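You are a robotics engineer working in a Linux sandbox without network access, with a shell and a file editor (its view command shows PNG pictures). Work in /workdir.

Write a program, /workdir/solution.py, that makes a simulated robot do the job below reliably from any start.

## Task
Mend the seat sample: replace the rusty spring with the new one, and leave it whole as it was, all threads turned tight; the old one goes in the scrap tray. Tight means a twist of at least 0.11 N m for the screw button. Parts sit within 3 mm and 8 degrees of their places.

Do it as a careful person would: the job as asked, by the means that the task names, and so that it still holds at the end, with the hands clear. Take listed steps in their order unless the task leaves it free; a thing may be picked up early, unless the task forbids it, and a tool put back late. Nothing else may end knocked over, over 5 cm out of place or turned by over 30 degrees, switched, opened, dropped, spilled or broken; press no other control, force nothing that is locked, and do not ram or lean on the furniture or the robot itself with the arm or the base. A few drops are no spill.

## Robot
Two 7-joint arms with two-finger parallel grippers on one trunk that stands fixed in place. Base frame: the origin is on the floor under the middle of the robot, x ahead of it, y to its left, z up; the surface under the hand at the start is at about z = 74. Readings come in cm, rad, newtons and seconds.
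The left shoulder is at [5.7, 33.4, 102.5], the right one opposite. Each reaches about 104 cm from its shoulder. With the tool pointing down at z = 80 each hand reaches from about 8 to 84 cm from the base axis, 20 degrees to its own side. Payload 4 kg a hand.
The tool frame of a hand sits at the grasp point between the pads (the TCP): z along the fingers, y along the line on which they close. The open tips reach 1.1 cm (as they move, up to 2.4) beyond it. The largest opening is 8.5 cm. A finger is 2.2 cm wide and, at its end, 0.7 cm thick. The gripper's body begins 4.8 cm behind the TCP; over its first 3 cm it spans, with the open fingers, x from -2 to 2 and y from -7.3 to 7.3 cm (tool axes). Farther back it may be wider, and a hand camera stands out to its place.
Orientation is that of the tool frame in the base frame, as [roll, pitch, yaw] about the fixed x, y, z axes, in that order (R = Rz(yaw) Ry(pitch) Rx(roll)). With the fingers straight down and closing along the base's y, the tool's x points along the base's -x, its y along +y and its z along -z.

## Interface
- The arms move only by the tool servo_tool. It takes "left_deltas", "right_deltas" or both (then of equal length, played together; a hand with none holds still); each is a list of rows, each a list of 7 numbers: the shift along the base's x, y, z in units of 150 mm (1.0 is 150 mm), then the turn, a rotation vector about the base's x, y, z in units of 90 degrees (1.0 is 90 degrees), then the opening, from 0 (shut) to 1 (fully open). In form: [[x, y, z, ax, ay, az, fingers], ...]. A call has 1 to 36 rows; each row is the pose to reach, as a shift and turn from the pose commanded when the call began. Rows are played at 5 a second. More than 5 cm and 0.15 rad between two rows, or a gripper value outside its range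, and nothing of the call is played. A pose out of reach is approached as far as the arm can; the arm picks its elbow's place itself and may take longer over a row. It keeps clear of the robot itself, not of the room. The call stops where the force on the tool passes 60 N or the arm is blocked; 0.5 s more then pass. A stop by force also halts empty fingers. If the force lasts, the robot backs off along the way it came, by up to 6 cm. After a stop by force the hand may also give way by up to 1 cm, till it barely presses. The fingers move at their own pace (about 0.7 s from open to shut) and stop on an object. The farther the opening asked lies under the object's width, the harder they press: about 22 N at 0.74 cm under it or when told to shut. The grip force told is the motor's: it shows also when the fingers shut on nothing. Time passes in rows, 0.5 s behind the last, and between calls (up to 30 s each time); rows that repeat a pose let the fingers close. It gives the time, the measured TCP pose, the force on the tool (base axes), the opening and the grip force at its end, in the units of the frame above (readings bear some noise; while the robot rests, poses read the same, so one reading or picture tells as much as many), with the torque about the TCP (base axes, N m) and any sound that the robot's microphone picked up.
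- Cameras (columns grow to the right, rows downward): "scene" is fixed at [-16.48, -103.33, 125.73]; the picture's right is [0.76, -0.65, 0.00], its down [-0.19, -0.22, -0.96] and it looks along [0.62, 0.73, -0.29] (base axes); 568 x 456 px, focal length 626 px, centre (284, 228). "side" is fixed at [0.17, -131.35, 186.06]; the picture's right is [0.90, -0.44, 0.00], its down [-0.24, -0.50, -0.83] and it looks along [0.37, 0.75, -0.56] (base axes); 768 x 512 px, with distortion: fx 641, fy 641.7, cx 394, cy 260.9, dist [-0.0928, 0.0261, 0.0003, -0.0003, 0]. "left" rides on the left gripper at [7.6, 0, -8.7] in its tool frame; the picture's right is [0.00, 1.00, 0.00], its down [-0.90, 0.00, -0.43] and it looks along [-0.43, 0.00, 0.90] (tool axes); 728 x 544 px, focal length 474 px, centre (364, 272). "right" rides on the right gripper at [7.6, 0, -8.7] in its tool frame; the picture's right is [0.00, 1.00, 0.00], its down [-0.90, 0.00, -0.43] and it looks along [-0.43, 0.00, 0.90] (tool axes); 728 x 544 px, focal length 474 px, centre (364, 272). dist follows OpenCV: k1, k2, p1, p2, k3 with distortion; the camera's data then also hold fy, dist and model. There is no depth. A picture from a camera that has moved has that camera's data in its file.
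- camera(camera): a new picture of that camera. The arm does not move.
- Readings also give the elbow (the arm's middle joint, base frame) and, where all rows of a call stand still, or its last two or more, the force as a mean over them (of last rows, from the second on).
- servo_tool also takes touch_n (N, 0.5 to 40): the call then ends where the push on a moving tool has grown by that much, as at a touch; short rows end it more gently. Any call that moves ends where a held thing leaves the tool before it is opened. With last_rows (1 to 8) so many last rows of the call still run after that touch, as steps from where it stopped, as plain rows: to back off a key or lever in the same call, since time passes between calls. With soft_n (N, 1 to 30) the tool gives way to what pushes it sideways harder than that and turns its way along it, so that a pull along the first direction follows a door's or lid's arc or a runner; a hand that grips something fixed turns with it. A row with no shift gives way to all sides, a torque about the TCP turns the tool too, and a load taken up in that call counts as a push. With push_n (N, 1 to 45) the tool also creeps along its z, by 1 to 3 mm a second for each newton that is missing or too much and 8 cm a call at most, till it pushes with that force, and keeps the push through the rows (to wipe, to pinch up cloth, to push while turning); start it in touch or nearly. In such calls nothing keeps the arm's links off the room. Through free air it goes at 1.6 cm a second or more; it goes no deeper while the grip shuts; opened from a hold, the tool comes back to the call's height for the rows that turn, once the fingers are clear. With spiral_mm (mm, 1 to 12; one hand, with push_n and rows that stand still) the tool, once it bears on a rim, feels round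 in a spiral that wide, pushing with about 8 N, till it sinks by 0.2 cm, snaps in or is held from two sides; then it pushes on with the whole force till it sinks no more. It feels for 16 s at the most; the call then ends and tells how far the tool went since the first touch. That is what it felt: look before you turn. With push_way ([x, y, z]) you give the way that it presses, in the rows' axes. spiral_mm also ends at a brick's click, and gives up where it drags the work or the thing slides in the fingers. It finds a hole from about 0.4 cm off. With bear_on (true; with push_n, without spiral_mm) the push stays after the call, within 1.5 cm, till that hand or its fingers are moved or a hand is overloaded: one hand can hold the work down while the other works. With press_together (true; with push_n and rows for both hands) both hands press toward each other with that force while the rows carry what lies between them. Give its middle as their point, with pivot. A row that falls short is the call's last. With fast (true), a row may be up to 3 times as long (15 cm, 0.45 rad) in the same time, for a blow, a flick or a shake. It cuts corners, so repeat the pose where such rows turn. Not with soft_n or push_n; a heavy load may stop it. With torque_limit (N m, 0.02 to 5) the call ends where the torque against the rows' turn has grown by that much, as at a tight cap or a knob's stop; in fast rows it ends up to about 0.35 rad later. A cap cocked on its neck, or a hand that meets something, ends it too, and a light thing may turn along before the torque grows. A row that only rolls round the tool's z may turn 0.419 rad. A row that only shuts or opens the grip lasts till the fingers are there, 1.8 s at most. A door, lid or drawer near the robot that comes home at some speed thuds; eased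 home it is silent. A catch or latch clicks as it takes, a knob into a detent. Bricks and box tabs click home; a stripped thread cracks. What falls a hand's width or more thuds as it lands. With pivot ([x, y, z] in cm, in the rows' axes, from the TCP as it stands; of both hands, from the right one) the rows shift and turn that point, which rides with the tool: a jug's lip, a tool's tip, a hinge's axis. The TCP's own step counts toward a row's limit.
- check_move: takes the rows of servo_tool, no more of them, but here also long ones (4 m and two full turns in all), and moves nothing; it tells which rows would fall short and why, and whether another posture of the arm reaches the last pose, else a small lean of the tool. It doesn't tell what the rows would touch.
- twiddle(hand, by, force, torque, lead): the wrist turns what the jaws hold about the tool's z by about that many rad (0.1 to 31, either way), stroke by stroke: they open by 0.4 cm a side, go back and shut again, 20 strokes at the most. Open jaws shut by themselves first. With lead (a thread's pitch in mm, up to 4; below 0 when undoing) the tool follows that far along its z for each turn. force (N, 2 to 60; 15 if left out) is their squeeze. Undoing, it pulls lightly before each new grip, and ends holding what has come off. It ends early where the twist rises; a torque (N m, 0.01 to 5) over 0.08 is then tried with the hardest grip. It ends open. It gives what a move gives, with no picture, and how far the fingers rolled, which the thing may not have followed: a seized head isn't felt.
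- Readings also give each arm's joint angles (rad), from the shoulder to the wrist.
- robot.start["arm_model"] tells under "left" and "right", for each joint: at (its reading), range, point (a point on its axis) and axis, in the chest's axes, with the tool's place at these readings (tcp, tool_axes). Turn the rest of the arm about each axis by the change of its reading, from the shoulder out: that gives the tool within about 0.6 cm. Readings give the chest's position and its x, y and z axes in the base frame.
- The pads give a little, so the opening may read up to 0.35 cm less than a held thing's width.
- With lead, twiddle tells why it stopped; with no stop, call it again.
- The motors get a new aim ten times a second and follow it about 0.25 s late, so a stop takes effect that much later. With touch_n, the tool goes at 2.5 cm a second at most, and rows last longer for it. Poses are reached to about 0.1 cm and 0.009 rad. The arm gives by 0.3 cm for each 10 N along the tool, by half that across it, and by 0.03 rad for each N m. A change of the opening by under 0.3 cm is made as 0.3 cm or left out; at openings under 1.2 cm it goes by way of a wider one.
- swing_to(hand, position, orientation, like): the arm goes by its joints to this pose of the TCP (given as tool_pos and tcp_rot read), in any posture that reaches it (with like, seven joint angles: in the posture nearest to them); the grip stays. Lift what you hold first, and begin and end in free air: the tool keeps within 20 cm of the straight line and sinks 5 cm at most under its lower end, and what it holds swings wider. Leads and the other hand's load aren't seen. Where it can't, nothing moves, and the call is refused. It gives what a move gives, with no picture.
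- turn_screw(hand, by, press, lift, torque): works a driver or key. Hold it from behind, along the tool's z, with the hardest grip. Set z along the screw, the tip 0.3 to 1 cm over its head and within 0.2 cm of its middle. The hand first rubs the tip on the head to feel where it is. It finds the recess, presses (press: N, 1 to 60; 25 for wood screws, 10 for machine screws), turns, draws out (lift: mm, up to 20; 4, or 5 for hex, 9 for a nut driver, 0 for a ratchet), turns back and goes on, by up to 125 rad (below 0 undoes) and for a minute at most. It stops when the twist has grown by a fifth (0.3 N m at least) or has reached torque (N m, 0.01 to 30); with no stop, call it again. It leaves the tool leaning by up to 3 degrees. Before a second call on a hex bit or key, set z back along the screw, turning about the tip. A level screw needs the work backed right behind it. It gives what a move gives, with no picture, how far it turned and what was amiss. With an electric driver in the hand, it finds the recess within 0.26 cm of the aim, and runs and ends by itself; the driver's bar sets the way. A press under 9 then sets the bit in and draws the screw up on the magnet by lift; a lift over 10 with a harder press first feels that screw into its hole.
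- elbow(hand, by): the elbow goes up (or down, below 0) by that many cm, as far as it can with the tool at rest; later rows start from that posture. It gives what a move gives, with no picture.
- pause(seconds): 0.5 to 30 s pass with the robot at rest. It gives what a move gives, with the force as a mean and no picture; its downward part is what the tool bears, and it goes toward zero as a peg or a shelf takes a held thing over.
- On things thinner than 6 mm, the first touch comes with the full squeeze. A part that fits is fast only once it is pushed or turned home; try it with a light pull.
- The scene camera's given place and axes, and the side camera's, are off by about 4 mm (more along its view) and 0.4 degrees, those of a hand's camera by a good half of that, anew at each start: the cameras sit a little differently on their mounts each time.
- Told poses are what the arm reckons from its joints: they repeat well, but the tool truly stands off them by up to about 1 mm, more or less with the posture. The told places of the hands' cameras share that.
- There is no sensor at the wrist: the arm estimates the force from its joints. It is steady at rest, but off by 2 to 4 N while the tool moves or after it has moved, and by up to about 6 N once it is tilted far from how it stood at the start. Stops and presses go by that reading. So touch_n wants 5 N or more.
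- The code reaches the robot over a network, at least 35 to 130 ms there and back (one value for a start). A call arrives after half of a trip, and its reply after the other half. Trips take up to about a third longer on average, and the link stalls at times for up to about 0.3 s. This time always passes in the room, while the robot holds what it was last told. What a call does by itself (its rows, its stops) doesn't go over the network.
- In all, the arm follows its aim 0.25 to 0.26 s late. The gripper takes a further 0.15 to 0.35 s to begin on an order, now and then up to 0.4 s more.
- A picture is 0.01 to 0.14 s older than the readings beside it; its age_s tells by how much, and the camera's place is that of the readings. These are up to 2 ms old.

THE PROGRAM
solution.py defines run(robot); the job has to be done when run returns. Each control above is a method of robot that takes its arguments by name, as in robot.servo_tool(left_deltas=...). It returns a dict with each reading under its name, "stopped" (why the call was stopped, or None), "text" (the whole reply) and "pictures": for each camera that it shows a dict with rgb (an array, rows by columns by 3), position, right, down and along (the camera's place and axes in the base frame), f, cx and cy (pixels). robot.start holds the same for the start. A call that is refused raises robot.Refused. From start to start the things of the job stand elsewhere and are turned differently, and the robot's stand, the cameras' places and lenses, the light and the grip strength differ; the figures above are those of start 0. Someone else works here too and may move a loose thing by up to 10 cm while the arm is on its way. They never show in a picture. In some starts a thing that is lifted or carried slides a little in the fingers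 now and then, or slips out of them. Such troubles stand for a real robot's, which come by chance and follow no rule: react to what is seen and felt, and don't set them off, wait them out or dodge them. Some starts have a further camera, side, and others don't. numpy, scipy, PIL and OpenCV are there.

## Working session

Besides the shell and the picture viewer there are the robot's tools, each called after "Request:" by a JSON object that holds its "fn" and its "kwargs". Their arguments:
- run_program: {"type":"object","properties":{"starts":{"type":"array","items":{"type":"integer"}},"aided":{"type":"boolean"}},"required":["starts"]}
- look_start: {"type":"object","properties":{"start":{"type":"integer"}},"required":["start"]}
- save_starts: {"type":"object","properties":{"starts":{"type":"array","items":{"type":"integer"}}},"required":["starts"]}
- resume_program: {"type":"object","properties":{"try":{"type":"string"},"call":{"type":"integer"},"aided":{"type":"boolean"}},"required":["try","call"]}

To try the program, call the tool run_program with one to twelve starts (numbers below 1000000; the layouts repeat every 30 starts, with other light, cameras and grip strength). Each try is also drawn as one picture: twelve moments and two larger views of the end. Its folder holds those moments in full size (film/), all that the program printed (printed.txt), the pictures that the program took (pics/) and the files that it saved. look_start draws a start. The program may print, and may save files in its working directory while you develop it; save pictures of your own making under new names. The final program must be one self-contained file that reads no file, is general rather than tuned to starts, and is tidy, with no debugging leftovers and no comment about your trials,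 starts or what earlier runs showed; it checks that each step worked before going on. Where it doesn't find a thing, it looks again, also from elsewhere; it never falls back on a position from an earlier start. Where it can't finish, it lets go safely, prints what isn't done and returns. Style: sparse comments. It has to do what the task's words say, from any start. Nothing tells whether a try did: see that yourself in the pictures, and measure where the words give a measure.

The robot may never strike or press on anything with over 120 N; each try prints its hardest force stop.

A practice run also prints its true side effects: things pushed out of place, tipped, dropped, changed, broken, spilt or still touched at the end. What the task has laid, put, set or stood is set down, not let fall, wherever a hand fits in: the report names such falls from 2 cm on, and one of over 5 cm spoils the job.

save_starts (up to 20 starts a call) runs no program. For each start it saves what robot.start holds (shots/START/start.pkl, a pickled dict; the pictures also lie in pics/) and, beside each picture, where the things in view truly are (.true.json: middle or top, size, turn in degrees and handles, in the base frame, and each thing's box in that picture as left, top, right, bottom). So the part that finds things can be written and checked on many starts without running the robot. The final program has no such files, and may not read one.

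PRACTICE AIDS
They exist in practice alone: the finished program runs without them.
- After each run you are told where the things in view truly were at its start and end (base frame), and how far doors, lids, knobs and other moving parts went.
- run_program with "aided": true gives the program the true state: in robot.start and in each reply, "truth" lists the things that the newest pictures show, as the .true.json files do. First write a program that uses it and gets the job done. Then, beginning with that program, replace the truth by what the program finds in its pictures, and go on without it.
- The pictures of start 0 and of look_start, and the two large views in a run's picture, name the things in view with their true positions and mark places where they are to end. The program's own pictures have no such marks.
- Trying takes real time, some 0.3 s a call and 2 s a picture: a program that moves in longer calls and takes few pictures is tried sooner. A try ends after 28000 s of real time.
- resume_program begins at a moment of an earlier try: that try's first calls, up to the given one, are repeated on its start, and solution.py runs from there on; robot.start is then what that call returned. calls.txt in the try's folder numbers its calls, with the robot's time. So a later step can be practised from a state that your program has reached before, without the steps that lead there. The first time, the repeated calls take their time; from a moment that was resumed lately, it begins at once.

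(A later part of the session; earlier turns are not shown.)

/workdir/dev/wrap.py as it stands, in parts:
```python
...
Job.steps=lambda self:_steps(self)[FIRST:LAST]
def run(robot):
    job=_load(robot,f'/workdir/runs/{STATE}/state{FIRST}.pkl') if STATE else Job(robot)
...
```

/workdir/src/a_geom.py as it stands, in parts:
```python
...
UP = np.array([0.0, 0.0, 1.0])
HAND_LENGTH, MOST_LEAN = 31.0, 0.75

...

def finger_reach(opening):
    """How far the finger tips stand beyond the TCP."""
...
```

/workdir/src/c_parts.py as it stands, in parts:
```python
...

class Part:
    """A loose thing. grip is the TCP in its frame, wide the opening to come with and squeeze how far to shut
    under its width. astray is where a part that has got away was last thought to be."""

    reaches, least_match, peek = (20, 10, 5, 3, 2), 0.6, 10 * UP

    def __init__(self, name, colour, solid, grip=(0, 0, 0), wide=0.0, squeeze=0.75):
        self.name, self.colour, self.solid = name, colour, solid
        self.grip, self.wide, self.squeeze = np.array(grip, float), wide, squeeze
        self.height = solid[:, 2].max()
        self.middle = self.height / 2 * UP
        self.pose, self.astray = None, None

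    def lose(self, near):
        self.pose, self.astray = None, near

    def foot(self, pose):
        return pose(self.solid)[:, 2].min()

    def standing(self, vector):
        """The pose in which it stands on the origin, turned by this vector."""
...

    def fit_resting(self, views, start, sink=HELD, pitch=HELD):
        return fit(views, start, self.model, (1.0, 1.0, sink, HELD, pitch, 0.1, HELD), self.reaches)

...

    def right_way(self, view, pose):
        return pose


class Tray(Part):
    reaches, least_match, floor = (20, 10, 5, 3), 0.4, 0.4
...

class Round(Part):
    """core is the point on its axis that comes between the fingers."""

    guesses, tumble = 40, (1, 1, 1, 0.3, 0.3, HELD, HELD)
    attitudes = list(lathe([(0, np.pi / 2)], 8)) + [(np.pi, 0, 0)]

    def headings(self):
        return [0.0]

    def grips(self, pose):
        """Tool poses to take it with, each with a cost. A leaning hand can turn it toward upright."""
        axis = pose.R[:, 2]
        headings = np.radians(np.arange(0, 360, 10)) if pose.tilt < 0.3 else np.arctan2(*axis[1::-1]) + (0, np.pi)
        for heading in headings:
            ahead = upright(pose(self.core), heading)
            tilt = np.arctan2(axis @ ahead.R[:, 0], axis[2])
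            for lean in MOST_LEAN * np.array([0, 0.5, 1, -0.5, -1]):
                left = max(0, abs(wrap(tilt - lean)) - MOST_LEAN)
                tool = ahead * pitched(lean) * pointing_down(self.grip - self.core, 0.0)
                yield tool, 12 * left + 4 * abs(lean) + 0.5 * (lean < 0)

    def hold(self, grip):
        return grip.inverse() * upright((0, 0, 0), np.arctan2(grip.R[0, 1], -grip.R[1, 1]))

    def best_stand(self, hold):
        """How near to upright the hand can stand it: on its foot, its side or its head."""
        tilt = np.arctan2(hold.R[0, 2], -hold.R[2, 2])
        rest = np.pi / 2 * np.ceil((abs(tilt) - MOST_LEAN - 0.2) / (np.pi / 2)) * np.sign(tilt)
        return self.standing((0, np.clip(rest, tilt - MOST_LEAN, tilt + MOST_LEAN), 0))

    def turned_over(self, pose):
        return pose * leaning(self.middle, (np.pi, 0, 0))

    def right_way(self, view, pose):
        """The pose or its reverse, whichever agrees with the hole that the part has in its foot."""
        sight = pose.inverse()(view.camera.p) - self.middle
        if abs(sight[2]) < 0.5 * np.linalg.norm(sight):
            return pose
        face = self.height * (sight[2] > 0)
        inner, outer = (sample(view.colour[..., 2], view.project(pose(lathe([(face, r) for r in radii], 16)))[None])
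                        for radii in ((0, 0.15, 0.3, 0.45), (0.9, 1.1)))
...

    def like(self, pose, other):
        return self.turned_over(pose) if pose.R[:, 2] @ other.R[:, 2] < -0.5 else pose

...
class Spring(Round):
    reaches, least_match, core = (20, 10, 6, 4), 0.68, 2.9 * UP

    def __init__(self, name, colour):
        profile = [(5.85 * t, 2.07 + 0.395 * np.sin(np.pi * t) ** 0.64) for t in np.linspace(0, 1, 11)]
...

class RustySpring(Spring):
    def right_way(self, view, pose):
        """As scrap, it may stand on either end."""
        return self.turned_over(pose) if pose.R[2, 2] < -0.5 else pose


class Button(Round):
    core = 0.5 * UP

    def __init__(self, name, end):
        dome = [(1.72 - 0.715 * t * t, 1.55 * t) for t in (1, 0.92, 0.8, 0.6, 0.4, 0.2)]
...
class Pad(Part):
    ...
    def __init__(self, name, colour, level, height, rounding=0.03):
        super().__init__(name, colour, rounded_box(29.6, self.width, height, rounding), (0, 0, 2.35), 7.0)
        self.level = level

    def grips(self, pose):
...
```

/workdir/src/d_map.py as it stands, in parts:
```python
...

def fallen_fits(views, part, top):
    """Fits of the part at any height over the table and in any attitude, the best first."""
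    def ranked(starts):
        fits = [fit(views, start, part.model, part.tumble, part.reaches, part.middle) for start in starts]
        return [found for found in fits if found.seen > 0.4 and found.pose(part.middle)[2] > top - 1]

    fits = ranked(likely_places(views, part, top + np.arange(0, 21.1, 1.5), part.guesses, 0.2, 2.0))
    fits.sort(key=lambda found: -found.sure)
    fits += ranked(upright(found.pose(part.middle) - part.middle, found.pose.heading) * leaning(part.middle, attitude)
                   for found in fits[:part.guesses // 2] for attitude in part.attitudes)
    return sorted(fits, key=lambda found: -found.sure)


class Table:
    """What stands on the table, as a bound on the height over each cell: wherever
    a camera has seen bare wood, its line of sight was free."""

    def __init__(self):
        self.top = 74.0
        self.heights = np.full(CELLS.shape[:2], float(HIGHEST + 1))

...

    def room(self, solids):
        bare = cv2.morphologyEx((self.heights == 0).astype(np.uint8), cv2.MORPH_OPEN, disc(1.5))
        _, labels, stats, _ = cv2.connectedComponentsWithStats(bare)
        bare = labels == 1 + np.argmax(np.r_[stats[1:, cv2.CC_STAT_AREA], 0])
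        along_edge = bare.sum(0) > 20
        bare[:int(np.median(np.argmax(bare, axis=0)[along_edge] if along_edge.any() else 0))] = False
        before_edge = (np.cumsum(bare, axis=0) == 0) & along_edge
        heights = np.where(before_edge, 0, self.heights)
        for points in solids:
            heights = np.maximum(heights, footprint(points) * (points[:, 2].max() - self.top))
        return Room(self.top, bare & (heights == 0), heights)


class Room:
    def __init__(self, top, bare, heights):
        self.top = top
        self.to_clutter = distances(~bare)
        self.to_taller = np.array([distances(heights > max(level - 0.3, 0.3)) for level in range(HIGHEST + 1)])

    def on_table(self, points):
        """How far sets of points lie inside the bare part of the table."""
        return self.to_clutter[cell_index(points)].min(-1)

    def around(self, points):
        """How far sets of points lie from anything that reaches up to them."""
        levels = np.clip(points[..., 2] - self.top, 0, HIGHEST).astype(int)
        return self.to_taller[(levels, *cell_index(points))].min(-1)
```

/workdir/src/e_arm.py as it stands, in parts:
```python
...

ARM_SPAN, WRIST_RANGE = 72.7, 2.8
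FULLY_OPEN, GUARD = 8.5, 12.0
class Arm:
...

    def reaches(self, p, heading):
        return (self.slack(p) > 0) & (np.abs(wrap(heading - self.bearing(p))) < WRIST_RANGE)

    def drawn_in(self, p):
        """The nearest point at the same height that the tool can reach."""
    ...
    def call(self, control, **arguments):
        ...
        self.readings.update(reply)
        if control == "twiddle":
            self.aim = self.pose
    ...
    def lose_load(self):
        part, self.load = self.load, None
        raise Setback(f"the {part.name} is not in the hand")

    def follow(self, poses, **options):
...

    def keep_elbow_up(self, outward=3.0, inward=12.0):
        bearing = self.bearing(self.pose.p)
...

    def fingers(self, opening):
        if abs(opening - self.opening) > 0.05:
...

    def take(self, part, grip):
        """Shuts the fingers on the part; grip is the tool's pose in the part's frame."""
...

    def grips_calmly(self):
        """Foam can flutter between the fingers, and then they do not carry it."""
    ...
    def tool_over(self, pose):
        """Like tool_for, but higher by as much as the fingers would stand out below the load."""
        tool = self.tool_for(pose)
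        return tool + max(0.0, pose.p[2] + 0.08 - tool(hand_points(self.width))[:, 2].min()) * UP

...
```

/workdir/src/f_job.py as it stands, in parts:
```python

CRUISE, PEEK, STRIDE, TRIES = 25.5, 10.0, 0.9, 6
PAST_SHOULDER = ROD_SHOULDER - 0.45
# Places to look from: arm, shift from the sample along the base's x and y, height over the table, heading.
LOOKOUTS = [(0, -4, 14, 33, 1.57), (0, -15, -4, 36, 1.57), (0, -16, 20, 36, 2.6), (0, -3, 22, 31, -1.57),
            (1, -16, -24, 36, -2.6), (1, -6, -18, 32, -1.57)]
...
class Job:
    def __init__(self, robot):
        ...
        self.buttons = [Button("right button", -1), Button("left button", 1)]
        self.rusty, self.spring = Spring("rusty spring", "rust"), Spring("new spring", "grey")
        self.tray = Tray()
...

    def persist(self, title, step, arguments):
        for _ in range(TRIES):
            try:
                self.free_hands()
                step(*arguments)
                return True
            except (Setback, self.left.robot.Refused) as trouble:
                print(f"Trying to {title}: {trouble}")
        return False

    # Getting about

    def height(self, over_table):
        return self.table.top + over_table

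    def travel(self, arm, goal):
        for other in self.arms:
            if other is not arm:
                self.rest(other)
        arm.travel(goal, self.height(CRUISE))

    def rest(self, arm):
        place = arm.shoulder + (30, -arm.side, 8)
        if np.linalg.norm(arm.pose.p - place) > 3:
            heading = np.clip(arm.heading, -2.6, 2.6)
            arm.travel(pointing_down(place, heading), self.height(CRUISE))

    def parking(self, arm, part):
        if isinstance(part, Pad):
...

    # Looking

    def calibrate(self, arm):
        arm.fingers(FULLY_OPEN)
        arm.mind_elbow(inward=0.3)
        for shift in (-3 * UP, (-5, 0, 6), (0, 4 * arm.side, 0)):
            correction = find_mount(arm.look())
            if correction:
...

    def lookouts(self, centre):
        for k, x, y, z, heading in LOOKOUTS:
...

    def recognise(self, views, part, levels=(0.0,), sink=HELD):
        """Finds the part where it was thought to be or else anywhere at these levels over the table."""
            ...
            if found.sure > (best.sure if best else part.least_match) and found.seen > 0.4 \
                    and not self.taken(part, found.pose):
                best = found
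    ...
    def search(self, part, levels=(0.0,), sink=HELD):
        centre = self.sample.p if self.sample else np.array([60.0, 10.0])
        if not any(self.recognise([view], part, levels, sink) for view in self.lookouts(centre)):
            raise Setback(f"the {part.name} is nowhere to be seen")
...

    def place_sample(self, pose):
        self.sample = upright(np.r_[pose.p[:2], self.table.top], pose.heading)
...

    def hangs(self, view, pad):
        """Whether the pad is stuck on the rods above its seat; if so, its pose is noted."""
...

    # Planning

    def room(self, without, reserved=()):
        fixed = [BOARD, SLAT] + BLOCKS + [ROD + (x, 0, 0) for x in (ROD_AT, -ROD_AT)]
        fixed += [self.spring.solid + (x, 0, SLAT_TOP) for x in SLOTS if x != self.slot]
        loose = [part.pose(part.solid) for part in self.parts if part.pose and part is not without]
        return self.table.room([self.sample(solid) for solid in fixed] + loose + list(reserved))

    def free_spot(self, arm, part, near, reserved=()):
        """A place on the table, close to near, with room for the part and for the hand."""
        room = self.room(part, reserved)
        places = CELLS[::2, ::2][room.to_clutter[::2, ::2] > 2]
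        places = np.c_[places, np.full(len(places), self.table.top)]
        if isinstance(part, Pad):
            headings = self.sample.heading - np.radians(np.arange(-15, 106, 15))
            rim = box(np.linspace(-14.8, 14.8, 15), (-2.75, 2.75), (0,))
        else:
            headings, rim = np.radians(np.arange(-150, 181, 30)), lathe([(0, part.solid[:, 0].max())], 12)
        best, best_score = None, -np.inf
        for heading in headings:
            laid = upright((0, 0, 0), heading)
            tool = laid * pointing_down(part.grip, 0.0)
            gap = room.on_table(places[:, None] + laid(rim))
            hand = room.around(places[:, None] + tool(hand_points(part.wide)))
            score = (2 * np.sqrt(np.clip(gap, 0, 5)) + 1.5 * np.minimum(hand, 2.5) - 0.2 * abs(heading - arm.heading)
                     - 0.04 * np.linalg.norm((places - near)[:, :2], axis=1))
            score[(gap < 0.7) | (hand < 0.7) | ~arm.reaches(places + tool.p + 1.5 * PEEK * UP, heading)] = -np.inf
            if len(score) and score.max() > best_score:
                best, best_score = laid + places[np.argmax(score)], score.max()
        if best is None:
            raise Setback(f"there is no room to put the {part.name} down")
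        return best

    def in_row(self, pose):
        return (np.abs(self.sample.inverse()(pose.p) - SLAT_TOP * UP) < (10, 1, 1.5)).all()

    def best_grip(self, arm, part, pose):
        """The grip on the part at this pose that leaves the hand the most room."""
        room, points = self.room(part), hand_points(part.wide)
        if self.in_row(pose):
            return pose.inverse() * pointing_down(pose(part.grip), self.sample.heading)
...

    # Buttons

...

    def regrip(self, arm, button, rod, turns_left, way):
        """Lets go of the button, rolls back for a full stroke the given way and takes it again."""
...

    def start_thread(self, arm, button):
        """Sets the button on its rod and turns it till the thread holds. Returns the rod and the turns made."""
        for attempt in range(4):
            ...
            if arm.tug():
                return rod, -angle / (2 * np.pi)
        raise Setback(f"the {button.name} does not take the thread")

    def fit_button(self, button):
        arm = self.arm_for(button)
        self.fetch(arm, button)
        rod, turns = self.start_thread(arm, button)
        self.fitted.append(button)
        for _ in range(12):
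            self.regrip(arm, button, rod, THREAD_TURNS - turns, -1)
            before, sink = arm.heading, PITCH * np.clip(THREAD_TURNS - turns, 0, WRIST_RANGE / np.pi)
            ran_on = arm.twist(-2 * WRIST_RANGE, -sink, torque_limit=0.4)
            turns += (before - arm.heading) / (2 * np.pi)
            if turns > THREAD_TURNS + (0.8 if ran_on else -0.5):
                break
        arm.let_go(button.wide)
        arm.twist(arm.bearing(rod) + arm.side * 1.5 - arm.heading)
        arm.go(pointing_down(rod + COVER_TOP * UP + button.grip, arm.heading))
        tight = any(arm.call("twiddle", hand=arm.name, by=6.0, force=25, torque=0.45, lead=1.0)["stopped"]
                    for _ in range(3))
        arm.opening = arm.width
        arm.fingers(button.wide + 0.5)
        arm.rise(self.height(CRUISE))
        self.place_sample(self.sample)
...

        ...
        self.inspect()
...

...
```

```bash
cd /workdir && cat > /tmp/e2.py <<'EOF'
exec(open('/workdir/dev/ed.py').read())
# ---- geometry
sub(A,'''def finger_reach(opening):''','''def erect(tool):
    """The tool pose without any large lean."""
    return tool if tool.tilt < 0.25 else pointing_down(tool.p, tool.heading)


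def finger_reach(opening):''')
# ---- parts
between(C,'class Part:','    def foot(self','''class Part:
    """A loose thing. grip is the TCP in its frame, wide the opening to come with and squeeze how far to shut
    under its width. A part that has got away is astray from its last pose, and awry once it is found."""

    reaches, least_match, peek = (20, 10, 5, 3, 2), 0.6, 10 * UP

    def __init__(self, name, colour, solid, grip=(0, 0, 0), wide=0.0, squeeze=0.75):
        self.name, self.colour, self.solid = name, colour, solid
        self.grip, self.wide, self.squeeze = np.array(grip, float), wide, squeeze
        self.height = solid[:, 2].max()
        self.middle = self.height / 2 * UP
        self.pose, self.astray, self.awry = None, None, False

    def lose(self, pose):
        self.pose, self.astray, self.awry = None, pose, False

''')
sub(C,'''
    def right_way(self, view, pose):
        return pose

''','''
''')
between(C,'class Round(Part)','    def fit_resting(self, views, start, sink=HELD, pitch=HELD):\n        return fit(views, start, self.model, (1.0, 1.0, sink, pitch, pitch','''class Round(Part):
    """core is the point on its axis that comes between the fingers."""

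    guesses, tumble, most_lean = 40, (1, 1, 1, 0.3, 0.3, HELD, HELD), 0.75
    attitudes = list(lathe([(0, np.pi / 2)], 8)) + [(np.pi, 0, 0)]

    def headings(self):
        return [0.0]

    def grips(self, pose):
        """Tool poses to take it with, each with a cost. A leaning hand can turn it toward upright."""
        axis = pose.R[:, 2]
        headings = np.radians(np.arange(0, 360, 10)) if pose.tilt < 0.1 else np.arctan2(*axis[1::-1]) + (0, np.pi)
        for heading in headings:
            ahead = upright(pose(self.core), heading)
            tilt = np.arctan2(axis @ ahead.R[:, 0], axis[2])
            for lean in self.most_lean * np.array([0, 0.5, 1, -0.5, -1]):
                left = max(0, abs(wrap(tilt - lean)) - self.most_lean)
                tool = ahead * pitched(lean) * pointing_down(self.grip - self.core, 0.0)
                yield tool, 12 * left + 4 * abs(lean) + 0.5 * (lean < 0)

    def hold(self, grip):
        return grip.inverse() * upright((0, 0, 0), np.arctan2(grip.R[0, 1], -grip.R[1, 1]))

    def best_stand(self, hold):
        """How near to upright the hand can stand it: on its foot, its side or its head."""
        tilt = np.arctan2(hold.R[0, 2], -hold.R[2, 2])
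        rest = np.pi / 2 * np.ceil((abs(tilt) - self.most_lean - 0.2) / (np.pi / 2)) * np.sign(tilt)
        return self.standing((0, np.clip(rest, tilt - self.most_lean, tilt + self.most_lean), 0))

    def turned_over(self, pose):
        return pose * leaning(self.middle, (np.pi, 0, 0))

    def likeliest(self, view, pose):
        """Its outline hardly tells which end is which: the hole in its foot does, or else its last pose."""
        if pose.tilt < 0.3:
            pose = upright(pose(self.middle) - self.middle)
        if pose.R[:, 2] @ self.astray.R[:, 2] < -0.5:
            pose = self.turned_over(pose)
        sight = pose.inverse()(view.camera.p) - self.middle
        if abs(sight[2]) < 0.5 * np.linalg.norm(sight):
            return pose
        face = self.height * (sight[2] > 0)
        inner, outer = (sample(view.colour[..., 2], view.project(pose(lathe([(face, r) for r in radii], 16)))[None])
                        for radii in ((0, 0.15, 0.3, 0.45), (0.9, 1.1)))
        hole = np.percentile(inner, 10) < np.median(outer) - 0.6
        return self.turned_over(pose) if hole == (sight[2] > 0) else pose

''')
between(C,'class RustySpring','class Button','''class RustySpring(Spring):
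    """As scrap, it need not be stood up."""

    most_lean = 0.0

    def likeliest(self, view, pose):
        return upright(pose(self.middle) - self.middle) if pose.tilt < 0.3 else pose


''')
between(C,'    def like(self, pose, other):\n        """It is the same','    def fit_resting','''    def likeliest(self, view, pose):
        """It is the same whichever way round it lies, and its outline shows a roll only roughly."""
        roll, pitch, heading = Rotation.from_matrix(pose.R).as_euler("xyz")
        roll = wrap(2 * roll) / 2
        angles = roll * (abs(roll) > 0.25), pitch * (abs(pitch) > 0.03), heading
        pose = Pose(pose(self.middle), Rotation.from_euler("xyz", angles).as_matrix())
        return pose * upright(-self.middle, np.pi * (np.cos(heading - 0.5) < 0))

''')
sub(C,'''    def hold(self, grip):
        return grip.inverse()

''','''    def presses(self, pose):
        """Tool poses that put the shut fingertips on an end, each with the way to drag it and a cost."""
        for end, lean, roll in itertools.product((1, -1), (0, 0.3, 0.6), (0, 0.3, -0.3)):
            top = pose(self.middle + (13.3 * end, 0, 0)) + min(self.height / 2 / np.cos(pose.tilt), 2.7) * UP
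            tip = upright(top, pose.heading) * Pose(R=turn((roll, end * lean, 0)))
            way = upright((0, 0, 0), pose.heading)((end, 0, 0))
            yield tip * pointing_down(finger_reach(0) * UP, 0.0), way, 2 * (lean + abs(roll))

    def hold(self, grip):
        return grip.inverse()

''')
sub(A,'HAND_LENGTH, MOST_LEAN = 31.0, 0.75','HAND_LENGTH = 31.0')
# ---- map
between(D,'def fallen_fits','class Table','''def fallen_fits(views, part, top):
    """Fits of the part at any height over the table and in any attitude, the best first."""
    def ranked(starts):
        fits = [fit(views, start, part.model, part.tumble, part.reaches, part.middle) for start in starts]
        return [found for found in fits if found.seen > 0.4 and found.pose(part.middle)[2] > top - 1]

    fits = ranked([part.astray] + likely_places(views, part, top + np.arange(0, 21.1, 1.5), part.guesses, 0.2, 2.0))
    fits.sort(key=lambda found: -found.sure)
    fits += ranked(upright(found.pose(part.middle) - part.middle, found.pose.heading) * leaning(part.middle, attitude)
                   for found in fits[:part.guesses // 2] for attitude in part.attitudes)
    return sorted(fits, key=lambda found: -found.sure)


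def sight_gap(view, point, other):
    """How far the other point lies from the line of sight to this one."""
    ray = point - view.camera.p
    return np.linalg.norm(np.cross(ray, other - point)) / np.linalg.norm(ray)


''')
between(D,'    def room(self, solids):',None,'''    def room(self, solids):
        """solids are the known things, each as a heading and its points."""
        bare = cv2.morphologyEx((self.heights == 0).astype(np.uint8), cv2.MORPH_OPEN, disc(1.5))
        _, labels, stats, _ = cv2.connectedComponentsWithStats(bare)
        bare = labels == 1 + np.argmax(np.r_[stats[1:, cv2.CC_STAT_AREA], 0])
        along_edge = bare.sum(0) > 20
        bare[:int(np.median(np.argmax(bare, axis=0)[along_edge] if along_edge.any() else 0))] = False
        before_edge = (np.cumsum(bare, axis=0) == 0) & along_edge
        heights = np.where(before_edge, 0, self.heights)
        for _, points in solids:
            heights = np.maximum(heights, footprint(points) * (points[:, 2].max() - self.top))
        return Room(self.top, bare & (heights == 0), heights, solids)


class Room:
    def __init__(self, top, bare, heights, solids):
        self.top, self.solids = top, solids
        self.to_clutter = distances(~bare)
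        self.to_taller = np.array([distances(heights > max(level - 0.3, 0.3)) for level in range(HIGHEST + 1)])

    def on_table(self, points):
        """How far each point lies inside the bare part of the table."""
        return self.to_clutter[cell_index(points)]

    def around(self, points):
        """How far each point lies from anything that may reach up to it."""
        levels = np.clip(points[..., 2] - self.top, 0, HIGHEST).astype(int)
        return self.to_taller[(levels, *cell_index(points))]

    def clearance(self, points):
        """How far all points keep beside or over the known things."""
        gaps = []
        for heading, solid in self.solids:
            solid, local = solid @ turn(heading * UP), points @ turn(heading * UP)
            gaps.append(np.c_[local - solid.max(0), (solid.min(0) - local)[:, :2]].max(1).min())
        return min(gaps)

    def ease(self, points):
        """A score for how freely a hand with these points fits in."""
        clearance, around = self.clearance(points), self.around(points)
        cramped = np.sum((around < 0.5) & (points[:, 2] > self.top + 20))
        return min(around.min(), 2.5) + 2 * min(clearance, 0.7) - 3 * cramped if clearance > 0.05 else -np.inf
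''')
# ---- arm
sub(E,'ARM_SPAN, WRIST_RANGE = 72.7, 2.8','ARM_FOLDED, ARM_SPAN, WRIST_RANGE = 30.0, 72.7, 2.8')
between(E,'    def reaches(self','    def drawn_in','''    def reaches(self, tool):
        wrist = tool((0, 0, -HAND_LENGTH))
        span = np.linalg.norm(wrist - self.shoulder, axis=-1)
        return ((ARM_FOLDED < span) & (span < ARM_SPAN) & (self.slack(tool.p) > 0)
                & (np.abs(wrap(tool.heading - self.bearing(wrist))) < WRIST_RANGE))

    def roll_to(self, tool):
        bearing = self.bearing(tool.p)
        return bearing + wrap(tool.heading - bearing) - self.heading

''')
sub(E,'''if control == "twiddle":''','''if control in ("twiddle", "swing_to"):''')
sub(E,'''        part, self.load = self.load, None
''','''        part, self.load = self.load, None
        part.lose(self.pose * self.hold)
''')
between(E,'    def keep_elbow_up','    def fingers','''    def unwind(self, place):
        """Swings to the place in the plain posture if the upper arm is twisted or leans back."""
        joints = self.read("joint angles")
        if joints[1] < 0.1 or abs(joints[2]) > 1:
            like = [-self.side * float(self.bearing(place)), 0.2, 0.0, joints[3], 0.0, joints[5], 2.4]
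            heading = self.bearing(place) - self.side * like[6]
            self.call("swing_to", hand=self.name, position=place.tolist(), orientation=[np.pi, 0.0, float(heading)],
                      like=like)

    def rise(self, height):
        here = self.pose
        if here.p[2] < height - 0.5:
            above = np.r_[here.p[:2], height]
            for p in (self.lowered(above), self.drawn_in(above)):
                if p[2] > self.pose.p[2] + 0.3:
                    self.reach(Pose(p, erect(here).R))

    def travel(self, goal, height):
        """Goes up to the height, across, and down to the goal; it takes a lean only on the way down."""
        heading = self.bearing(goal.p) + np.clip(wrap(goal.heading - self.bearing(goal.p)), -2.9, 2.9)
        if np.linalg.norm((goal.p - self.pose.p)[:2]) < 0.6 and abs(heading - self.heading) < 0.03:
            return self.reach(goal)
        goal = Pose(goal.p, turn((heading - goal.heading) * UP) @ goal.R)
        above = np.r_[goal.p[:2], max(height, goal.p[2])]
        self.rise(height)
        self.reach(erect(Pose(self.drawn_in(above), goal.R)), heading=heading)
        for stop in (erect(Pose(self.lowered(above), goal.R)), goal):
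            if self.pose.p[2] > stop.p[2] + 0.3 and self.slack(stop.p) > -0.1:
                self.reach(stop)

''')
between(E,'    def take(self','    def grips_calmly','''    def take(self, part, tool):
        """Shuts the fingers on the part, which this tool pose grips; harder off its middle."""
        grip = part.pose.inverse() * tool
        width = np.ptp(grip.inverse()(part.solid)[:, 1])
        tight = max(0.0, width - part.squeeze - 0.06 * abs(grip.p[0]))
        self.fingers(tight)
        for _ in range(6):
            if not isinstance(part, Pad) or self.grips_calmly():
                break
            self.fingers(width + 0.5)
            self.fingers(tight)
        self.load, self.hold = part, part.hold(grip)

    @property
    def awkward(self):
        """Whether the load is held at a slant or off its middle."""
        return self.hold.R[2, 2] > -0.97 or abs(self.hold.p[0]) > 2

''')
between(E,'        tool = self.tool_for(pose)\n','\n    def tug','''        return raised(self.tool_for(pose), self.width, self.load.foot(pose))
''')
EOF
python3 /tmp/e2.py && git -C /workdir status 2>/dev/null | head -3; grep -n "middle\|pinch" src/f_job.py
```

```text
510:                slip = way * (arm.hold(pad.pinch)[2] - (pad.grip - pad.pinch)[2])
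```

```bash
cd /workdir && cat > /tmp/e3.py <<'EOF'
exec(open('/workdir/dev/ed.py').read())
between(E,'    def unwind','    def rise','''    def unwind(self):
        """Swings into the plain posture if the upper arm is twisted or leans back."""
        joints = self.read("joint angles")
        if joints[1] < 0.1 or abs(joints[2]) > 1:
            place = self.shoulder + (35, -10 * self.side, 11)
            bearing = float(self.bearing(place))
            self.call("swing_to", hand=self.name, position=place.tolist(),
                      orientation=[np.pi, 0.0, bearing - self.side * WRIST_RANGE],
                      like=[-self.side * bearing, 0.2, 0.0, 1.4, 0.0, 1.55, WRIST_RANGE])

''')
sub(F,'CRUISE, PEEK, STRIDE, TRIES = 25.5, 10.0, 0.9, 6','CRUISE, PEEK, STRIDE, TRIES = 25.5, 10.0, 0.9, 8\nRESTS = {"left": (35, -1, 8), "right": (32, -14, 8)}')
sub(F,'Spring("rusty spring", "rust")','RustySpring("rusty spring", "rust")')
between(F,'    def persist','    # Getting about','''    def persist(self, title, step, arguments):
        for attempt in range(TRIES):
            try:
                self.gather()
                if attempt and self.stack:
                    self.inspect()
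                step(*arguments)
                self.gather()
                return True
            except (Setback, self.left.robot.Refused) as trouble:
                print(f"Trying to {title}: {trouble}")
        return False

    def withdraw(self):
        for arm in self.arms:
            for step in (self.free_hand, self.give_up_load, self.rest):
                try:
                    step(arm)
                except (Setback, self.left.robot.Refused) as trouble:
                    print(f"Withdrawing: {trouble}")

''')
between(F,'    def travel(self, arm, goal):','    # Looking','''    def travel(self, arm, goal):
        for other in self.arms:
            if other is not arm:
                self.rest(other)
        arm.travel(goal, self.height(CRUISE + 4 * bool(arm.load and arm.awkward)))

    def rest(self, arm):
        place = arm.shoulder + RESTS[arm.name]
        if np.linalg.norm(arm.pose.p - place) > 3:
            heading = np.clip(arm.heading, -2.6, 2.6)
            arm.travel(pointing_down(place, heading), self.height(CRUISE))

''')
sub(F,'''        arm.fingers(FULLY_OPEN)
        arm.mind_elbow(inward=0.3)
''','''        arm.fingers(FULLY_OPEN)
        arm.unwind()
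        arm.mind_elbow(inward=0.3)
''')
between(F,'    def lookouts','    def recognise','''    def look_from(self, arm, place, heading):
        self.travel(arm, pointing_down(arm.drawn_in(place), heading))
        if not arm.load:
            arm.fingers(FULLY_OPEN)
        view = arm.look()
        self.table.carve(view)
        return view

    def look_at(self, point, heading):
        place = np.r_[point[:2] + 6 * np.array([np.cos(heading), np.sin(heading)]), self.height(33)]
        return self.look_from(self.left if self.left.slack(place) > -2 else self.nearest_arm(place), place, heading)

    def lookouts(self):
        centre = self.sample.p if self.sample else np.array([60.0, 10.0])
        for k, x, y, z, heading in LOOKOUTS:
            if not self.arms[1 - k].load:
                yield self.look_from(self.arms[k], np.r_[centre[:2] + (x, y), self.height(z)], heading)

    def taken(self, views, part, pose):
        """Whether these views show a look-alike that is accounted for at this pose."""
        others = []
        if part is self.spring:
            others = [self.sample((x, 0, SLAT_TOP)) + part.middle for x in SLOTS if x != self.slot]
        elif part in self.buttons:
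            others = [button.pose(button.middle) for button in self.buttons if button.pose and button is not part]
        return any(all(sight_gap(view, pose(part.middle), other) < 2 for view in views) for other in others)

''')
sub(F,'not self.taken(part, found.pose)','not self.taken(views, part, found.pose)')
sub(F,'''        centre = self.sample.p if self.sample else np.array([60.0, 10.0])
        if not any(self.recognise([view], part, levels, sink) for view in self.lookouts(centre)):''','''        if not any(self.recognise([view], part, levels, sink) for view in self.lookouts()):''')
between(F,'    def place_sample','    def hangs','''    def seat(self, part):
        if part in self.pads:
            return self.sample + part.level * UP
        if part in self.buttons:
            return self.sample * Pose((part.end * ROD_AT, 0, COVER_TOP))
        return None if self.slot is None else self.sample * Pose((self.slot, 0, SLAT_TOP))

    def place_sample(self, pose):
        self.sample = upright(np.r_[pose.p[:2], self.table.top], pose.heading)
        for part in self.fitted:
            part.pose = self.seat(part)

    def search_top(self, pad, sink):
        try:
            self.search(pad, (pad.level,), sink)
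        except Setback:
            if not any(button in self.fitted for button in self.buttons):
                pad.lose(pad.pose)
            raise

''')
between(F,'    # Planning','    # Buttons','''    # Planning

    def room(self, without, reserved=()):
        fixed = [BOARD, SLAT] + BLOCKS + [ROD + (x, 0, 0) for x in (ROD_AT, -ROD_AT)]
        fixed += [self.spring.solid + (x, 0, SLAT_TOP) for x in SLOTS if x != self.slot]
        solids = [(self.sample, solid) for solid in fixed] + [(self.tray.pose, wall) for wall in self.tray.walls]
        solids += [(part.pose, part.solid) for part in self.parts if part.pose and part is not without]
        return self.table.room([(pose.heading, pose(solid)) for pose, solid in solids + list(reserved)])

    def free_spot(self, arm, part, near, reserved=(), releases=()):
        """A place on the table, close to near, with room for the part, for the hand that takes it again
        and for this arm's hand at the releases."""
        room = self.room(part, reserved)
        places = CELLS[::2, ::2][room.to_clutter[::2, ::2] > 2]
        places = np.c_[places, np.full(len(places), self.table.top)]
        if part in self.pads:
            headings = self.sample.heading - np.radians(np.arange(-15, 106, 15))
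            rim = box(np.linspace(-14.8, 14.8, 15), (-2.75, 2.75), (0,))
        else:
            headings, rim = np.radians(np.arange(-150, 181, 30)), lathe([(0, part.solid[:, 0].max())], 12)
        hands = [(self.arm_for(part), pointing_down(part.grip, 0.0))] + [(arm, tool) for tool in releases]
        best, best_score = None, -np.inf
        for heading in headings:
            laid = upright((0, 0, 0), heading)
            gap = room.on_table(places[:, None] + laid(rim)).min(1)
            hand = np.min([room.around(places[:, None] + (laid * tool)(hand_points(part.wide))).min(1)
                           * user.reaches(laid * tool + places) * (user.slack(places + 1.7 * PEEK * UP) > 0)
                           for user, tool in hands], axis=0)
            score = (2 * np.sqrt(np.clip(gap, 0, 5)) + 1.5 * np.minimum(hand, 2.5) - 0.2 * abs(heading - arm.heading)
                     - 0.04 * np.linalg.norm((places - near)[:, :2], axis=1))
            score[(gap < 0.7) | (hand < 0.7)] = -np.inf
            if len(score) and score.max() > best_score:
                best, best_score = laid + places[np.argmax(score)], score.max()
        if best is None:
            raise Setback(f"there is no room to put the {part.name} down")
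        return best

    def covered(self, part):
        def plan(thing):
            return footprint(thing.pose(thing.solid))

        return any(other.pose(other.middle)[2] > part.pose(part.middle)[2] + 0.5 and (plan(other) & plan(part)).any()
                   for other in self.parts if other.pose and other not in self.fitted + [self.left.load])

    def parking(self, arm):
        """Where the load can wait: a pad on the one that goes back after it, anything else on the table."""
        part = arm.load
        stand = part.best_stand(arm.hold)
        releases = [arm.tool_over(stand)]
        if part not in self.pads:
            releases.append(upright((0, 0, 0), np.pi * (releases[0].tilt > 0.25)) * releases[0])
            return self.free_spot(arm, part, arm.pose.p, [(self.stack, self.pads[-1].solid * (1, 1.4, 4))], releases) * stand
        later = [pad for pad in self.pads if pad.level > part.level and pad.pose and not pad.awry]
        if later and not self.covered(later[0]):
            for heading in (0, np.pi):
                goal = later[0].pose * upright(later[0].height * UP, heading) * stand
                tool = arm.tool_over(goal)
                if arm.reaches(tool) and self.room(part).ease(tool(hand_points(part.wide))) > -5:
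                    return goal
        spot = self.free_spot(arm, part, self.sample.p, (), releases)
        if not later:
            self.stack = spot
        return spot * stand

    def best_grip(self, arm, part, pose):
        """The tool pose to take the part with that leaves the hand the most room, if there is one.
        Only a part that lies awry is taken at a slant or off its middle."""
        room, best, best_score = self.room(part), None, -np.inf
        for tool, cost in part.grips(pose):
            tool = raised(tool, part.narrowest(pose, tool), part.foot(pose))
            if (part.awry or cost == 0) and arm.reaches(tool):
                points = np.r_[hand_points(part.wide), hand_points(part.narrowest(pose, tool))]
                score = room.ease(tool(points)) - cost - 0.2 * abs(arm.roll_to(tool))
                if score > best_score:
                    best, best_score = tool, score
        return best

    def nearest_arm(self, place):
        return max(self.arms, key=lambda arm: arm.slack(place))

    def arm_for(self, part):
        return self.nearest_arm(self.seat(part).p) if part in self.buttons else self.left

    # Handling

    def locate(self, arm, part):
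        """Looks at the part from close above, as it may have been moved. Returns the tool pose to take it with."""
        for _ in range(4):
            before, tool = part.pose, self.best_grip(arm, part, part.pose)
            if tool is None:
                break
            self.travel(arm, tool + upright((0, 0, 0), before.heading)(part.peek))
            if not self.recognise([arm.look()], part, {0.0, before.p[2] - self.table.top}):
                break
            if np.linalg.norm(part.pose.p - before.p) < 1.5:
                return part.pose * before.inverse() * tool
        part.lose(part.pose)
        raise Setback(f"the {part.name} is not where it was")

    def grasp(self, arm, part, tool):
        grip = part.pose.inverse() * tool
        arm.fingers(part.wide)
        self.travel(arm, tool + (part.height + 1.0 + 3 * part.awry) * UP)
        arm.reach(tool, step=0.5, touch_n=GUARD)
        if not part.awry:
            found = part.fit_between(arm.look())
            if found.match < 0.4 or np.linalg.norm((found.pose * grip).p - arm.pose.p) > 0.7:
                raise Setback(f"the {part.name} is not between the fingers")
            part.pose = found.pose
            arm.go(part.pose * grip)
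        arm.take(part, part.pose * grip)

    def fetch(self, arm, part):
        self.grasp(arm, part, self.locate(arm, part))
        self.lift(arm)

    def lift(self, arm):
        part = arm.load
        if part in self.fitted:
            self.fitted.remove(part)
        arm.reach(arm.aim + 2 * UP, step=0.5, touch_n=GUARD)

    def park(self, arm):
        if arm.load is self.rusty:
            self.set_down(arm, self.place_in_tray(arm), hover=3.5)
        else:
            self.set_down(arm, self.parking(arm))

    def set_down(self, arm, goal, hover=2.0):
        """Sets the load down and sees that it is there. What was held awkwardly is looked for anew."""
        part, awkward = arm.load, arm.awkward
        self.travel(arm, arm.tool_over(goal) + hover * UP)
        if not awkward:
            arm.see_hold()
        self.settle(arm, goal)
        arm.rise(arm.pose.p[2] + PEEK)
        if awkward:
            return part.lose(goal)
        if part in self.pads:
            arm.reach(goal * pointing_down(part.grip + part.peek, 0.0))
        if not self.recognise([arm.look()], part, ()) or np.linalg.norm(part.pose.p - goal.p) > 1.5:
            part.lose(goal)
            raise Setback(f"the {part.name} is not where it was put")

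    def settle(self, arm, pose):
        """Lowers the load until it rests at the pose, lets go and draws back."""
        part, tool = arm.load, arm.tool_over(pose)
        if arm.pose.p[2] > tool.p[2] + 0.6:
            arm.go(tool + 0.4 * UP, step=0.5, touch_n=GUARD)
        arm.go(tool + -0.1 * UP, step=0.15, touch_n=6)
        arm.let_go(part.wide)
        part.pose, part.awry = pose, False
        arm.reach(arm.aim + (part.height + 1.0) * UP)

    # Recovering

    def free_hand(self, arm):
        part = arm.load
        if part in self.fitted:
            pose = arm.pose * arm.hold
            if part not in self.pads:
                self.settle(arm, pose)
            elif hole_heights(pose).max() < self.height(ROD_SHOULDER - 0.3):
                self.settle(arm, self.seat(part))
            else:
                self.draw_off(part)
        if arm.load:
            self.park(arm)

    def give_up_load(self, arm):
        if arm.load:
            self.set_down(arm, self.free_spot(arm, arm.load, arm.pose.p))

    def gather(self):
        """Finds whatever has got away and puts it where it can be taken again."""
        for arm in self.arms:
            self.free_hand(arm)
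        for part in self.parts:
            if part.awry:
                part.lose(part.pose)
        for _ in range(TRIES):
            missing = [part for part in self.parts if part.astray and not self.hunt(part)]
            awry = [part for part in self.parts if part.awry and not self.covered(part)]
            if not awry:
                break
            self.put_right(awry[-1])
        for part in missing + awry:
            raise Setback(f"the {part.name} has got away")

    def sighting(self, views, part, least):
        for found in fallen_fits(views, part, self.table.top):
            if found.sure > least and not self.taken(views, part, found.pose):
                return found.pose

    def hunt(self, part):
        """Looks for the part where it got away and then all round, and from two sides where it seems to lie."""
        if part in self.fitted:
            self.fitted.remove(part)
        for view in itertools.chain([self.look_at(part.astray.p, self.sample.heading)], self.lookouts()):
            guess = self.sighting([view], part, 0.4)
            if guess:
                point = guess(part.middle)
                outward = np.copysign(np.pi / 2, self.sample.inverse()(point)[1])
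                views = [self.look_at(point, self.sample.heading + angle) for angle in (0, outward)]
                pose = self.sighting(views, part, 0.5)
                if pose:
                    self.take_stock(views, part, part.likeliest(views[0], pose))
                    return True
        return False

    def take_stock(self, views, part, pose):
        """Notes how a part lies that has been found, and where the pads are that it may have knocked."""
        fall = part.astray(part.middle)[2] - pose(part.middle)[2]
        part.pose, part.astray = pose, None
        for pad in self.pads:
            if pad.pose and pad is not part and pad not in self.fitted and not pad.awry:
                self.recognise(views, pad, (pad.pose.p[2] - self.table.top,))
        if part.sits_at(self.seat(part)):
            self.fitted.append(part)
            self.place_sample(self.sample)
        else:
            part.awry = True
            if part is self.rusty and self.recognise(views, self.tray) and self.tray.holds(part):
                part.awry = fall > 3 and self.best_grip(self.left, part, pose) is not None

    def put_right(self, part):
        for arm in sorted(self.arms, key=lambda arm: arm is not self.arm_for(part)):
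            tool = self.best_grip(arm, part, part.pose)
            if tool:
                self.grasp(arm, part, tool)
                self.lift(arm)
                return self.park(arm)
        if part not in self.pads:
            raise Setback(f"the {part.name} lies where no hand can take it")
        self.draw_out(part)

    def draw_out(self, pad):
        """Drags a pad lengthwise with the fingertips, so that an end comes free of what it lies beside."""
        arm, room, points, options = self.left, self.room(pad), hand_points(0.0), []
        for tool, way, cost in pad.presses(pad.pose):
            if arm.reaches(tool) and arm.reaches(tool + DRAG * way):
                ahead = room.around(tool.p + np.outer(np.arange(2, DRAG + 3), way) - finger_reach(0) * UP).min()
                ease = min(room.ease(tool(points) + shift * way) for shift in (0, DRAG))
                options.append((ease + min(ahead, 2.5) - cost, tool, way))
        score, tool, way = max(options, key=lambda option: option[0], default=(-np.inf, None, None))
        if score == -np.inf:
            raise Setback(f"the {pad.name} lies where no hand can take it")
        pad.lose(pad.pose + DRAG * way)
        arm.fingers(0.0)
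        self.travel(arm, tool + 3 * UP)
        arm.go(tool + -1.5 * UP, step=0.2, touch_n=5)
        arm.play([(DRAG * t * way, np.zeros(3)) for t in ramp(20)], push_n=9, push_way=[0, 0, -1])
        arm.reach(arm.pose + 3 * UP)

''')
sub(F,'CRUISE, PEEK, STRIDE, TRIES = 25.5, 10.0, 0.9, 8','CRUISE, PEEK, STRIDE, DRAG, TRIES = 25.5, 10.0, 0.9, 8.0, 8')
between(F,'    def regrip','    def start_thread','''    def on_thread(self, button, rod, heading):
        foot = rod + (COVER_TOP + PITCH * np.clip(THREAD_TURNS - button.turns, 0, THREAD_TURNS)) * UP
        button.pose = upright(foot, heading)
        return pointing_down(foot + button.grip, heading)

    def regrip(self, arm, button, rod, way):
        """Lets go of the button, rolls back for a full stroke the given way and takes it again."""
        arm.let_go(button.wide)
        arm.twist(arm.bearing(rod) - way * WRIST_RANGE - arm.heading)
        tool = self.on_thread(button, rod, arm.heading)
        arm.go(tool)
        arm.take(button, tool)

    def unscrew(self, arm, button):
        self.travel(arm, self.beside_rod(button))
        rod = self.sight_rod(arm.look(), button)
        tool = self.on_thread(button, rod, arm.bearing(rod) - WRIST_RANGE)
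        arm.fingers(button.wide)
        self.travel(arm, tool + 2.5 * UP)
        arm.reach(tool, step=0.5, touch_n=GUARD)
        for _ in range(12):
            self.regrip(arm, button, rod, 1)
            turns = np.clip(button.turns, 0, WRIST_RANGE / np.pi)
            arm.twist(2 * WRIST_RANGE, PITCH * turns)
            button.turns -= turns
            if not arm.tug():
                button.turns = 0.0
                return self.lift(arm)
        arm.let_go(button.wide)
        raise Setback(f"the {button.name} does not come off")

    def remove_button(self, button):
        if button in self.fitted:
            arm = self.arm_for(button)
            self.unscrew(arm, button)
            self.park(arm)

''')
sub(F,'''till the thread holds. Returns the rod and the turns made."""''','''till the thread holds. Returns the rod."""''')
sub(F,'''                return rod, -angle / (2 * np.pi)
''','''                button.turns = -angle / (2 * np.pi)
                return rod
''')
between(F,'    def fit_button','        tight = any','''    def fit_button(self, button):
        arm = self.arm_for(button)
        if button in self.fitted:
            self.unscrew(arm, button)
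        else:
            self.fetch(arm, button)
        rod = self.start_thread(arm, button)
        self.fitted.append(button)
        for _ in range(12):
            self.regrip(arm, button, rod, -1)
            before, sink = arm.heading, PITCH * np.clip(THREAD_TURNS - button.turns, 0, WRIST_RANGE / np.pi)
            ran_on = arm.twist(-2 * WRIST_RANGE, -sink, torque_limit=0.4)
            button.turns += (before - arm.heading) / (2 * np.pi)
            if button.turns > THREAD_TURNS + (0.8 if ran_on else -0.5):
                break
        button.turns = THREAD_TURNS
        arm.let_go(button.wide)
        arm.twist(arm.bearing(rod) + arm.side * 1.5 - arm.heading)
        arm.go(self.on_thread(button, rod, arm.heading))
''')
sub(F,'arm.hold(pad.pinch)[2] - (pad.grip - pad.pinch)[2]','arm.hold(pad.middle)[2] - (pad.grip - pad.middle)[2]')
between(F,'    def grasp_on_rods','def run(robot)','''    def grasp_on_rods(self, pad):
        self.grasp(self.left, pad, pad.pose * pointing_down(pad.grip, 0.0))
        return hole_heights(pad.pose) - self.table.top

    def remove_pad(self, pad):
        if pad in self.fitted:
            self.inspect()
            self.slide(stages(self.grasp_on_rods(pad).mean(), ROD_TOP + 0.5))
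            self.lift(self.left)
            self.park(self.left)

    def bring_over_rods(self, pad):
        arm = self.left
        self.fetch(arm, pad)
        self.travel(arm, arm.tool_for(self.sample + (ROD_TOP + 2.0) * UP))
        arm.check_hold()
        if arm.awkward:
            raise Setback(f"the {pad.name} has shifted in the fingers")
        arm.reach(arm.tool_for(self.sample + (ROD_TOP + 0.6) * UP))
        arm.reach(arm.tool_for(self.sample + (ROD_TOP + 0.3) * UP))
        self.fitted.append(pad)

    def seated(self, pad):
        return pad in self.fitted and hole_heights(pad.pose).max() < self.height(pad.level + 0.3)

    def fit_pad(self, pad):
        if self.seated(pad):
            return
        if pad in self.fitted:
            levels = self.grasp_on_rods(pad)
        else:
            self.bring_over_rods(pad)
            levels = np.full(2, ROD_TOP)
        threading = [level for level in THREADING if level < levels.max() + 0.2]
        level = threading[-1] if threading else levels.mean()
        lowest = pad.level + self.left.tool_over(self.sample).p[2] - self.left.tool_for(self.sample).p[2]
        self.slide(threading + (stages(level, lowest + 0.3) if level > lowest + 0.6 else []))
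        self.settle(self.left, self.seat(pad))
        self.inspect()
        if not self.seated(pad):
            raise Setback(f"the {pad.name} has not gone all the way down")

    # Springs

    def find_rusty(self):
        view = self.inspect()
        tops = [self.sample(box((x - 1, x, x + 1), (-1, 0, 1), (SLAT_TOP + self.rusty.height,))) for x in SLOTS]
        rust = sample(view.mask("rust"), view.project(np.array(tops))).mean(1)
        if rust.max() < 0.4:
            raise Setback("none of the springs looks rusty")
        self.slot = SLOTS[np.argmax(rust)]
        self.place_sample(self.sample)

    def place_in_tray(self, arm):
        """Looks at the tray, as it may have been moved, and chooses how to set the rusty spring in it."""
        stand, room = self.rusty.best_stand(arm.hold), self.room(self.rusty)
        for _ in range(3):
            before = self.tray.pose
            tools = [arm.tool_over(upright(before.p + self.tray.floor * UP, heading) * stand)
                     for heading in np.radians(np.arange(0, 360, 10))]
            tool = max(tools, key=lambda tool: (arm.reaches(tool), np.min(room.around((tool + 3 * UP)(hand_points(
                self.rusty.wide))), initial=2.5) - 0.2 * abs(arm.roll_to(tool))))
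            peek = tool * Pose((-4, 0, -PEEK - 5))
            self.travel(arm, Pose(arm.drawn_in(peek.p), peek.R))
            if not self.recognise([arm.look()], self.tray):
                self.search(self.tray)
            if np.linalg.norm(self.tray.pose.p - before.p) < 2:
                break
        return tool * arm.hold + (self.tray.pose.p - before.p)

    def scrap_rusty(self):
        if self.rusty in self.fitted:
            self.find_rusty()
            self.grasp(self.left, self.rusty, self.rusty.pose * pointing_down(self.rusty.grip, 0.0))
            self.lift(self.left)
            self.park(self.left)

    def put_on_peg(self, spring):
        arm, seat = self.left, self.seat(spring)
        self.fetch(arm, spring)
        for radius in (0.05, 0.15, 0.25, 0.35):
            self.travel(arm, arm.tool_for(seat + (spring.height + 1) * UP))
            arm.check_hold()
            if arm.hold.tilt > 0.1 or abs(arm.hold.p[0]) > 0.6:
                raise Setback("the new spring has shifted in the fingers")
            arm.reach(arm.tool_for(seat + (PEG_TOP - SLAT_TOP + 0.5) * UP), step=0.5, touch_n=GUARD)
            arm.follow([arm.tool_for(pose) for pose in circling(seat + 1.1 * UP, 0.5, radius, 14)], touch_n=GUARD)
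            arm.go(arm.tool_for(seat + -0.1 * UP), step=0.15, touch_n=6)
            if (arm.pose * arm.hold).p[2] < seat.p[2] + 0.4:
                self.fitted.append(spring)
                return self.settle(arm, seat)
        raise Setback("the new spring does not go onto its peg")

    def fit_spring(self):
        spring = self.spring
        if spring not in self.fitted:
            self.put_on_peg(spring)
        view, seat = self.inspect(), self.seat(spring)
        found = spring.fit_resting([view], seat)
        if found.match < 0.5 or np.linalg.norm(found.pose.p - seat.p) > 0.3:
            self.fitted.remove(spring)
            spring.pose, spring.awry = seat, True
            raise Setback("the new spring is not on its peg")


''')
sub(F,'PAST_SHOULDER = ROD_SHOULDER - 0.45\n','PAST_SHOULDER = ROD_SHOULDER - 0.45\nTHREADING = [ROD_TOP - 0.5, ROD_SHOULDER + 0.15, PAST_SHOULDER, PAST_SHOULDER - 0.5]\n')
sub(F,'''            self.fitted.remove(spring)
            spring.pose, spring.awry = seat, True
''','''            spring.lose(seat)
''')
# parts: narrowest, sits_at
sub(C,'''    def standing(self, vector):''','''    def across(self, pose, tool):
        """Its width between the fingers."""
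        return np.ptp(pose(self.solid) @ tool.R[:, 1])

    def sits_at(self, seat):
        """Whether its anchors are at the seat's, or no higher over them than its rod or peg allows."""
        off = np.abs(seat.inverse()(self.pose(self.anchors))) - np.abs(self.anchors)
        return (np.abs(off) < (self.play, self.play, self.rise)).all()

    def standing(self, vector):''')
sub(C,'''    reaches, least_match, core = (20, 10, 6, 4), 0.68, 2.9 * UP
''','''    reaches, least_match, core = (20, 10, 6, 4), 0.68, 2.9 * UP
    anchors, play, rise = box((0,), (0,), (0, 5.85)), 0.35, 0.45
''')
sub(C,'''    core = 0.5 * UP
''','''    core = 0.5 * UP
    anchors, play, rise = box((0,), (0,), (0, 1.7)), 0.6, 1.2
''')
sub(C,'''        self.level = level
''','''        self.level, self.rise = level, ROD_TOP + 0.6 - level
        self.anchors, self.play = box((ROD_AT, -ROD_AT), (0,), (0,)), 0.6
''')
sub(F,'''            tool = raised(tool, part.narrowest(pose, tool), part.foot(pose))
''','''            width = part.across(pose, tool)
            tool = raised(tool, width, part.foot(pose))
''')
sub(F,'hand_points(part.narrowest(pose, tool))','hand_points(width)')
sub(E,'''        grip = part.pose.inverse() * tool
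        width = np.ptp(grip.inverse()(part.solid)[:, 1])
''','''        grip, width = part.pose.inverse() * tool, part.across(part.pose, tool)
''')
EOF
python3 /tmp/e3.py && sed -i 's/\.pinch/.middle/g; s/'"'tight',"'/'"'squeeze','anchors','rise','play','middle',"'/' dev/wrap.py && python3 dev/build.py final
```

```text
1739 lines
```

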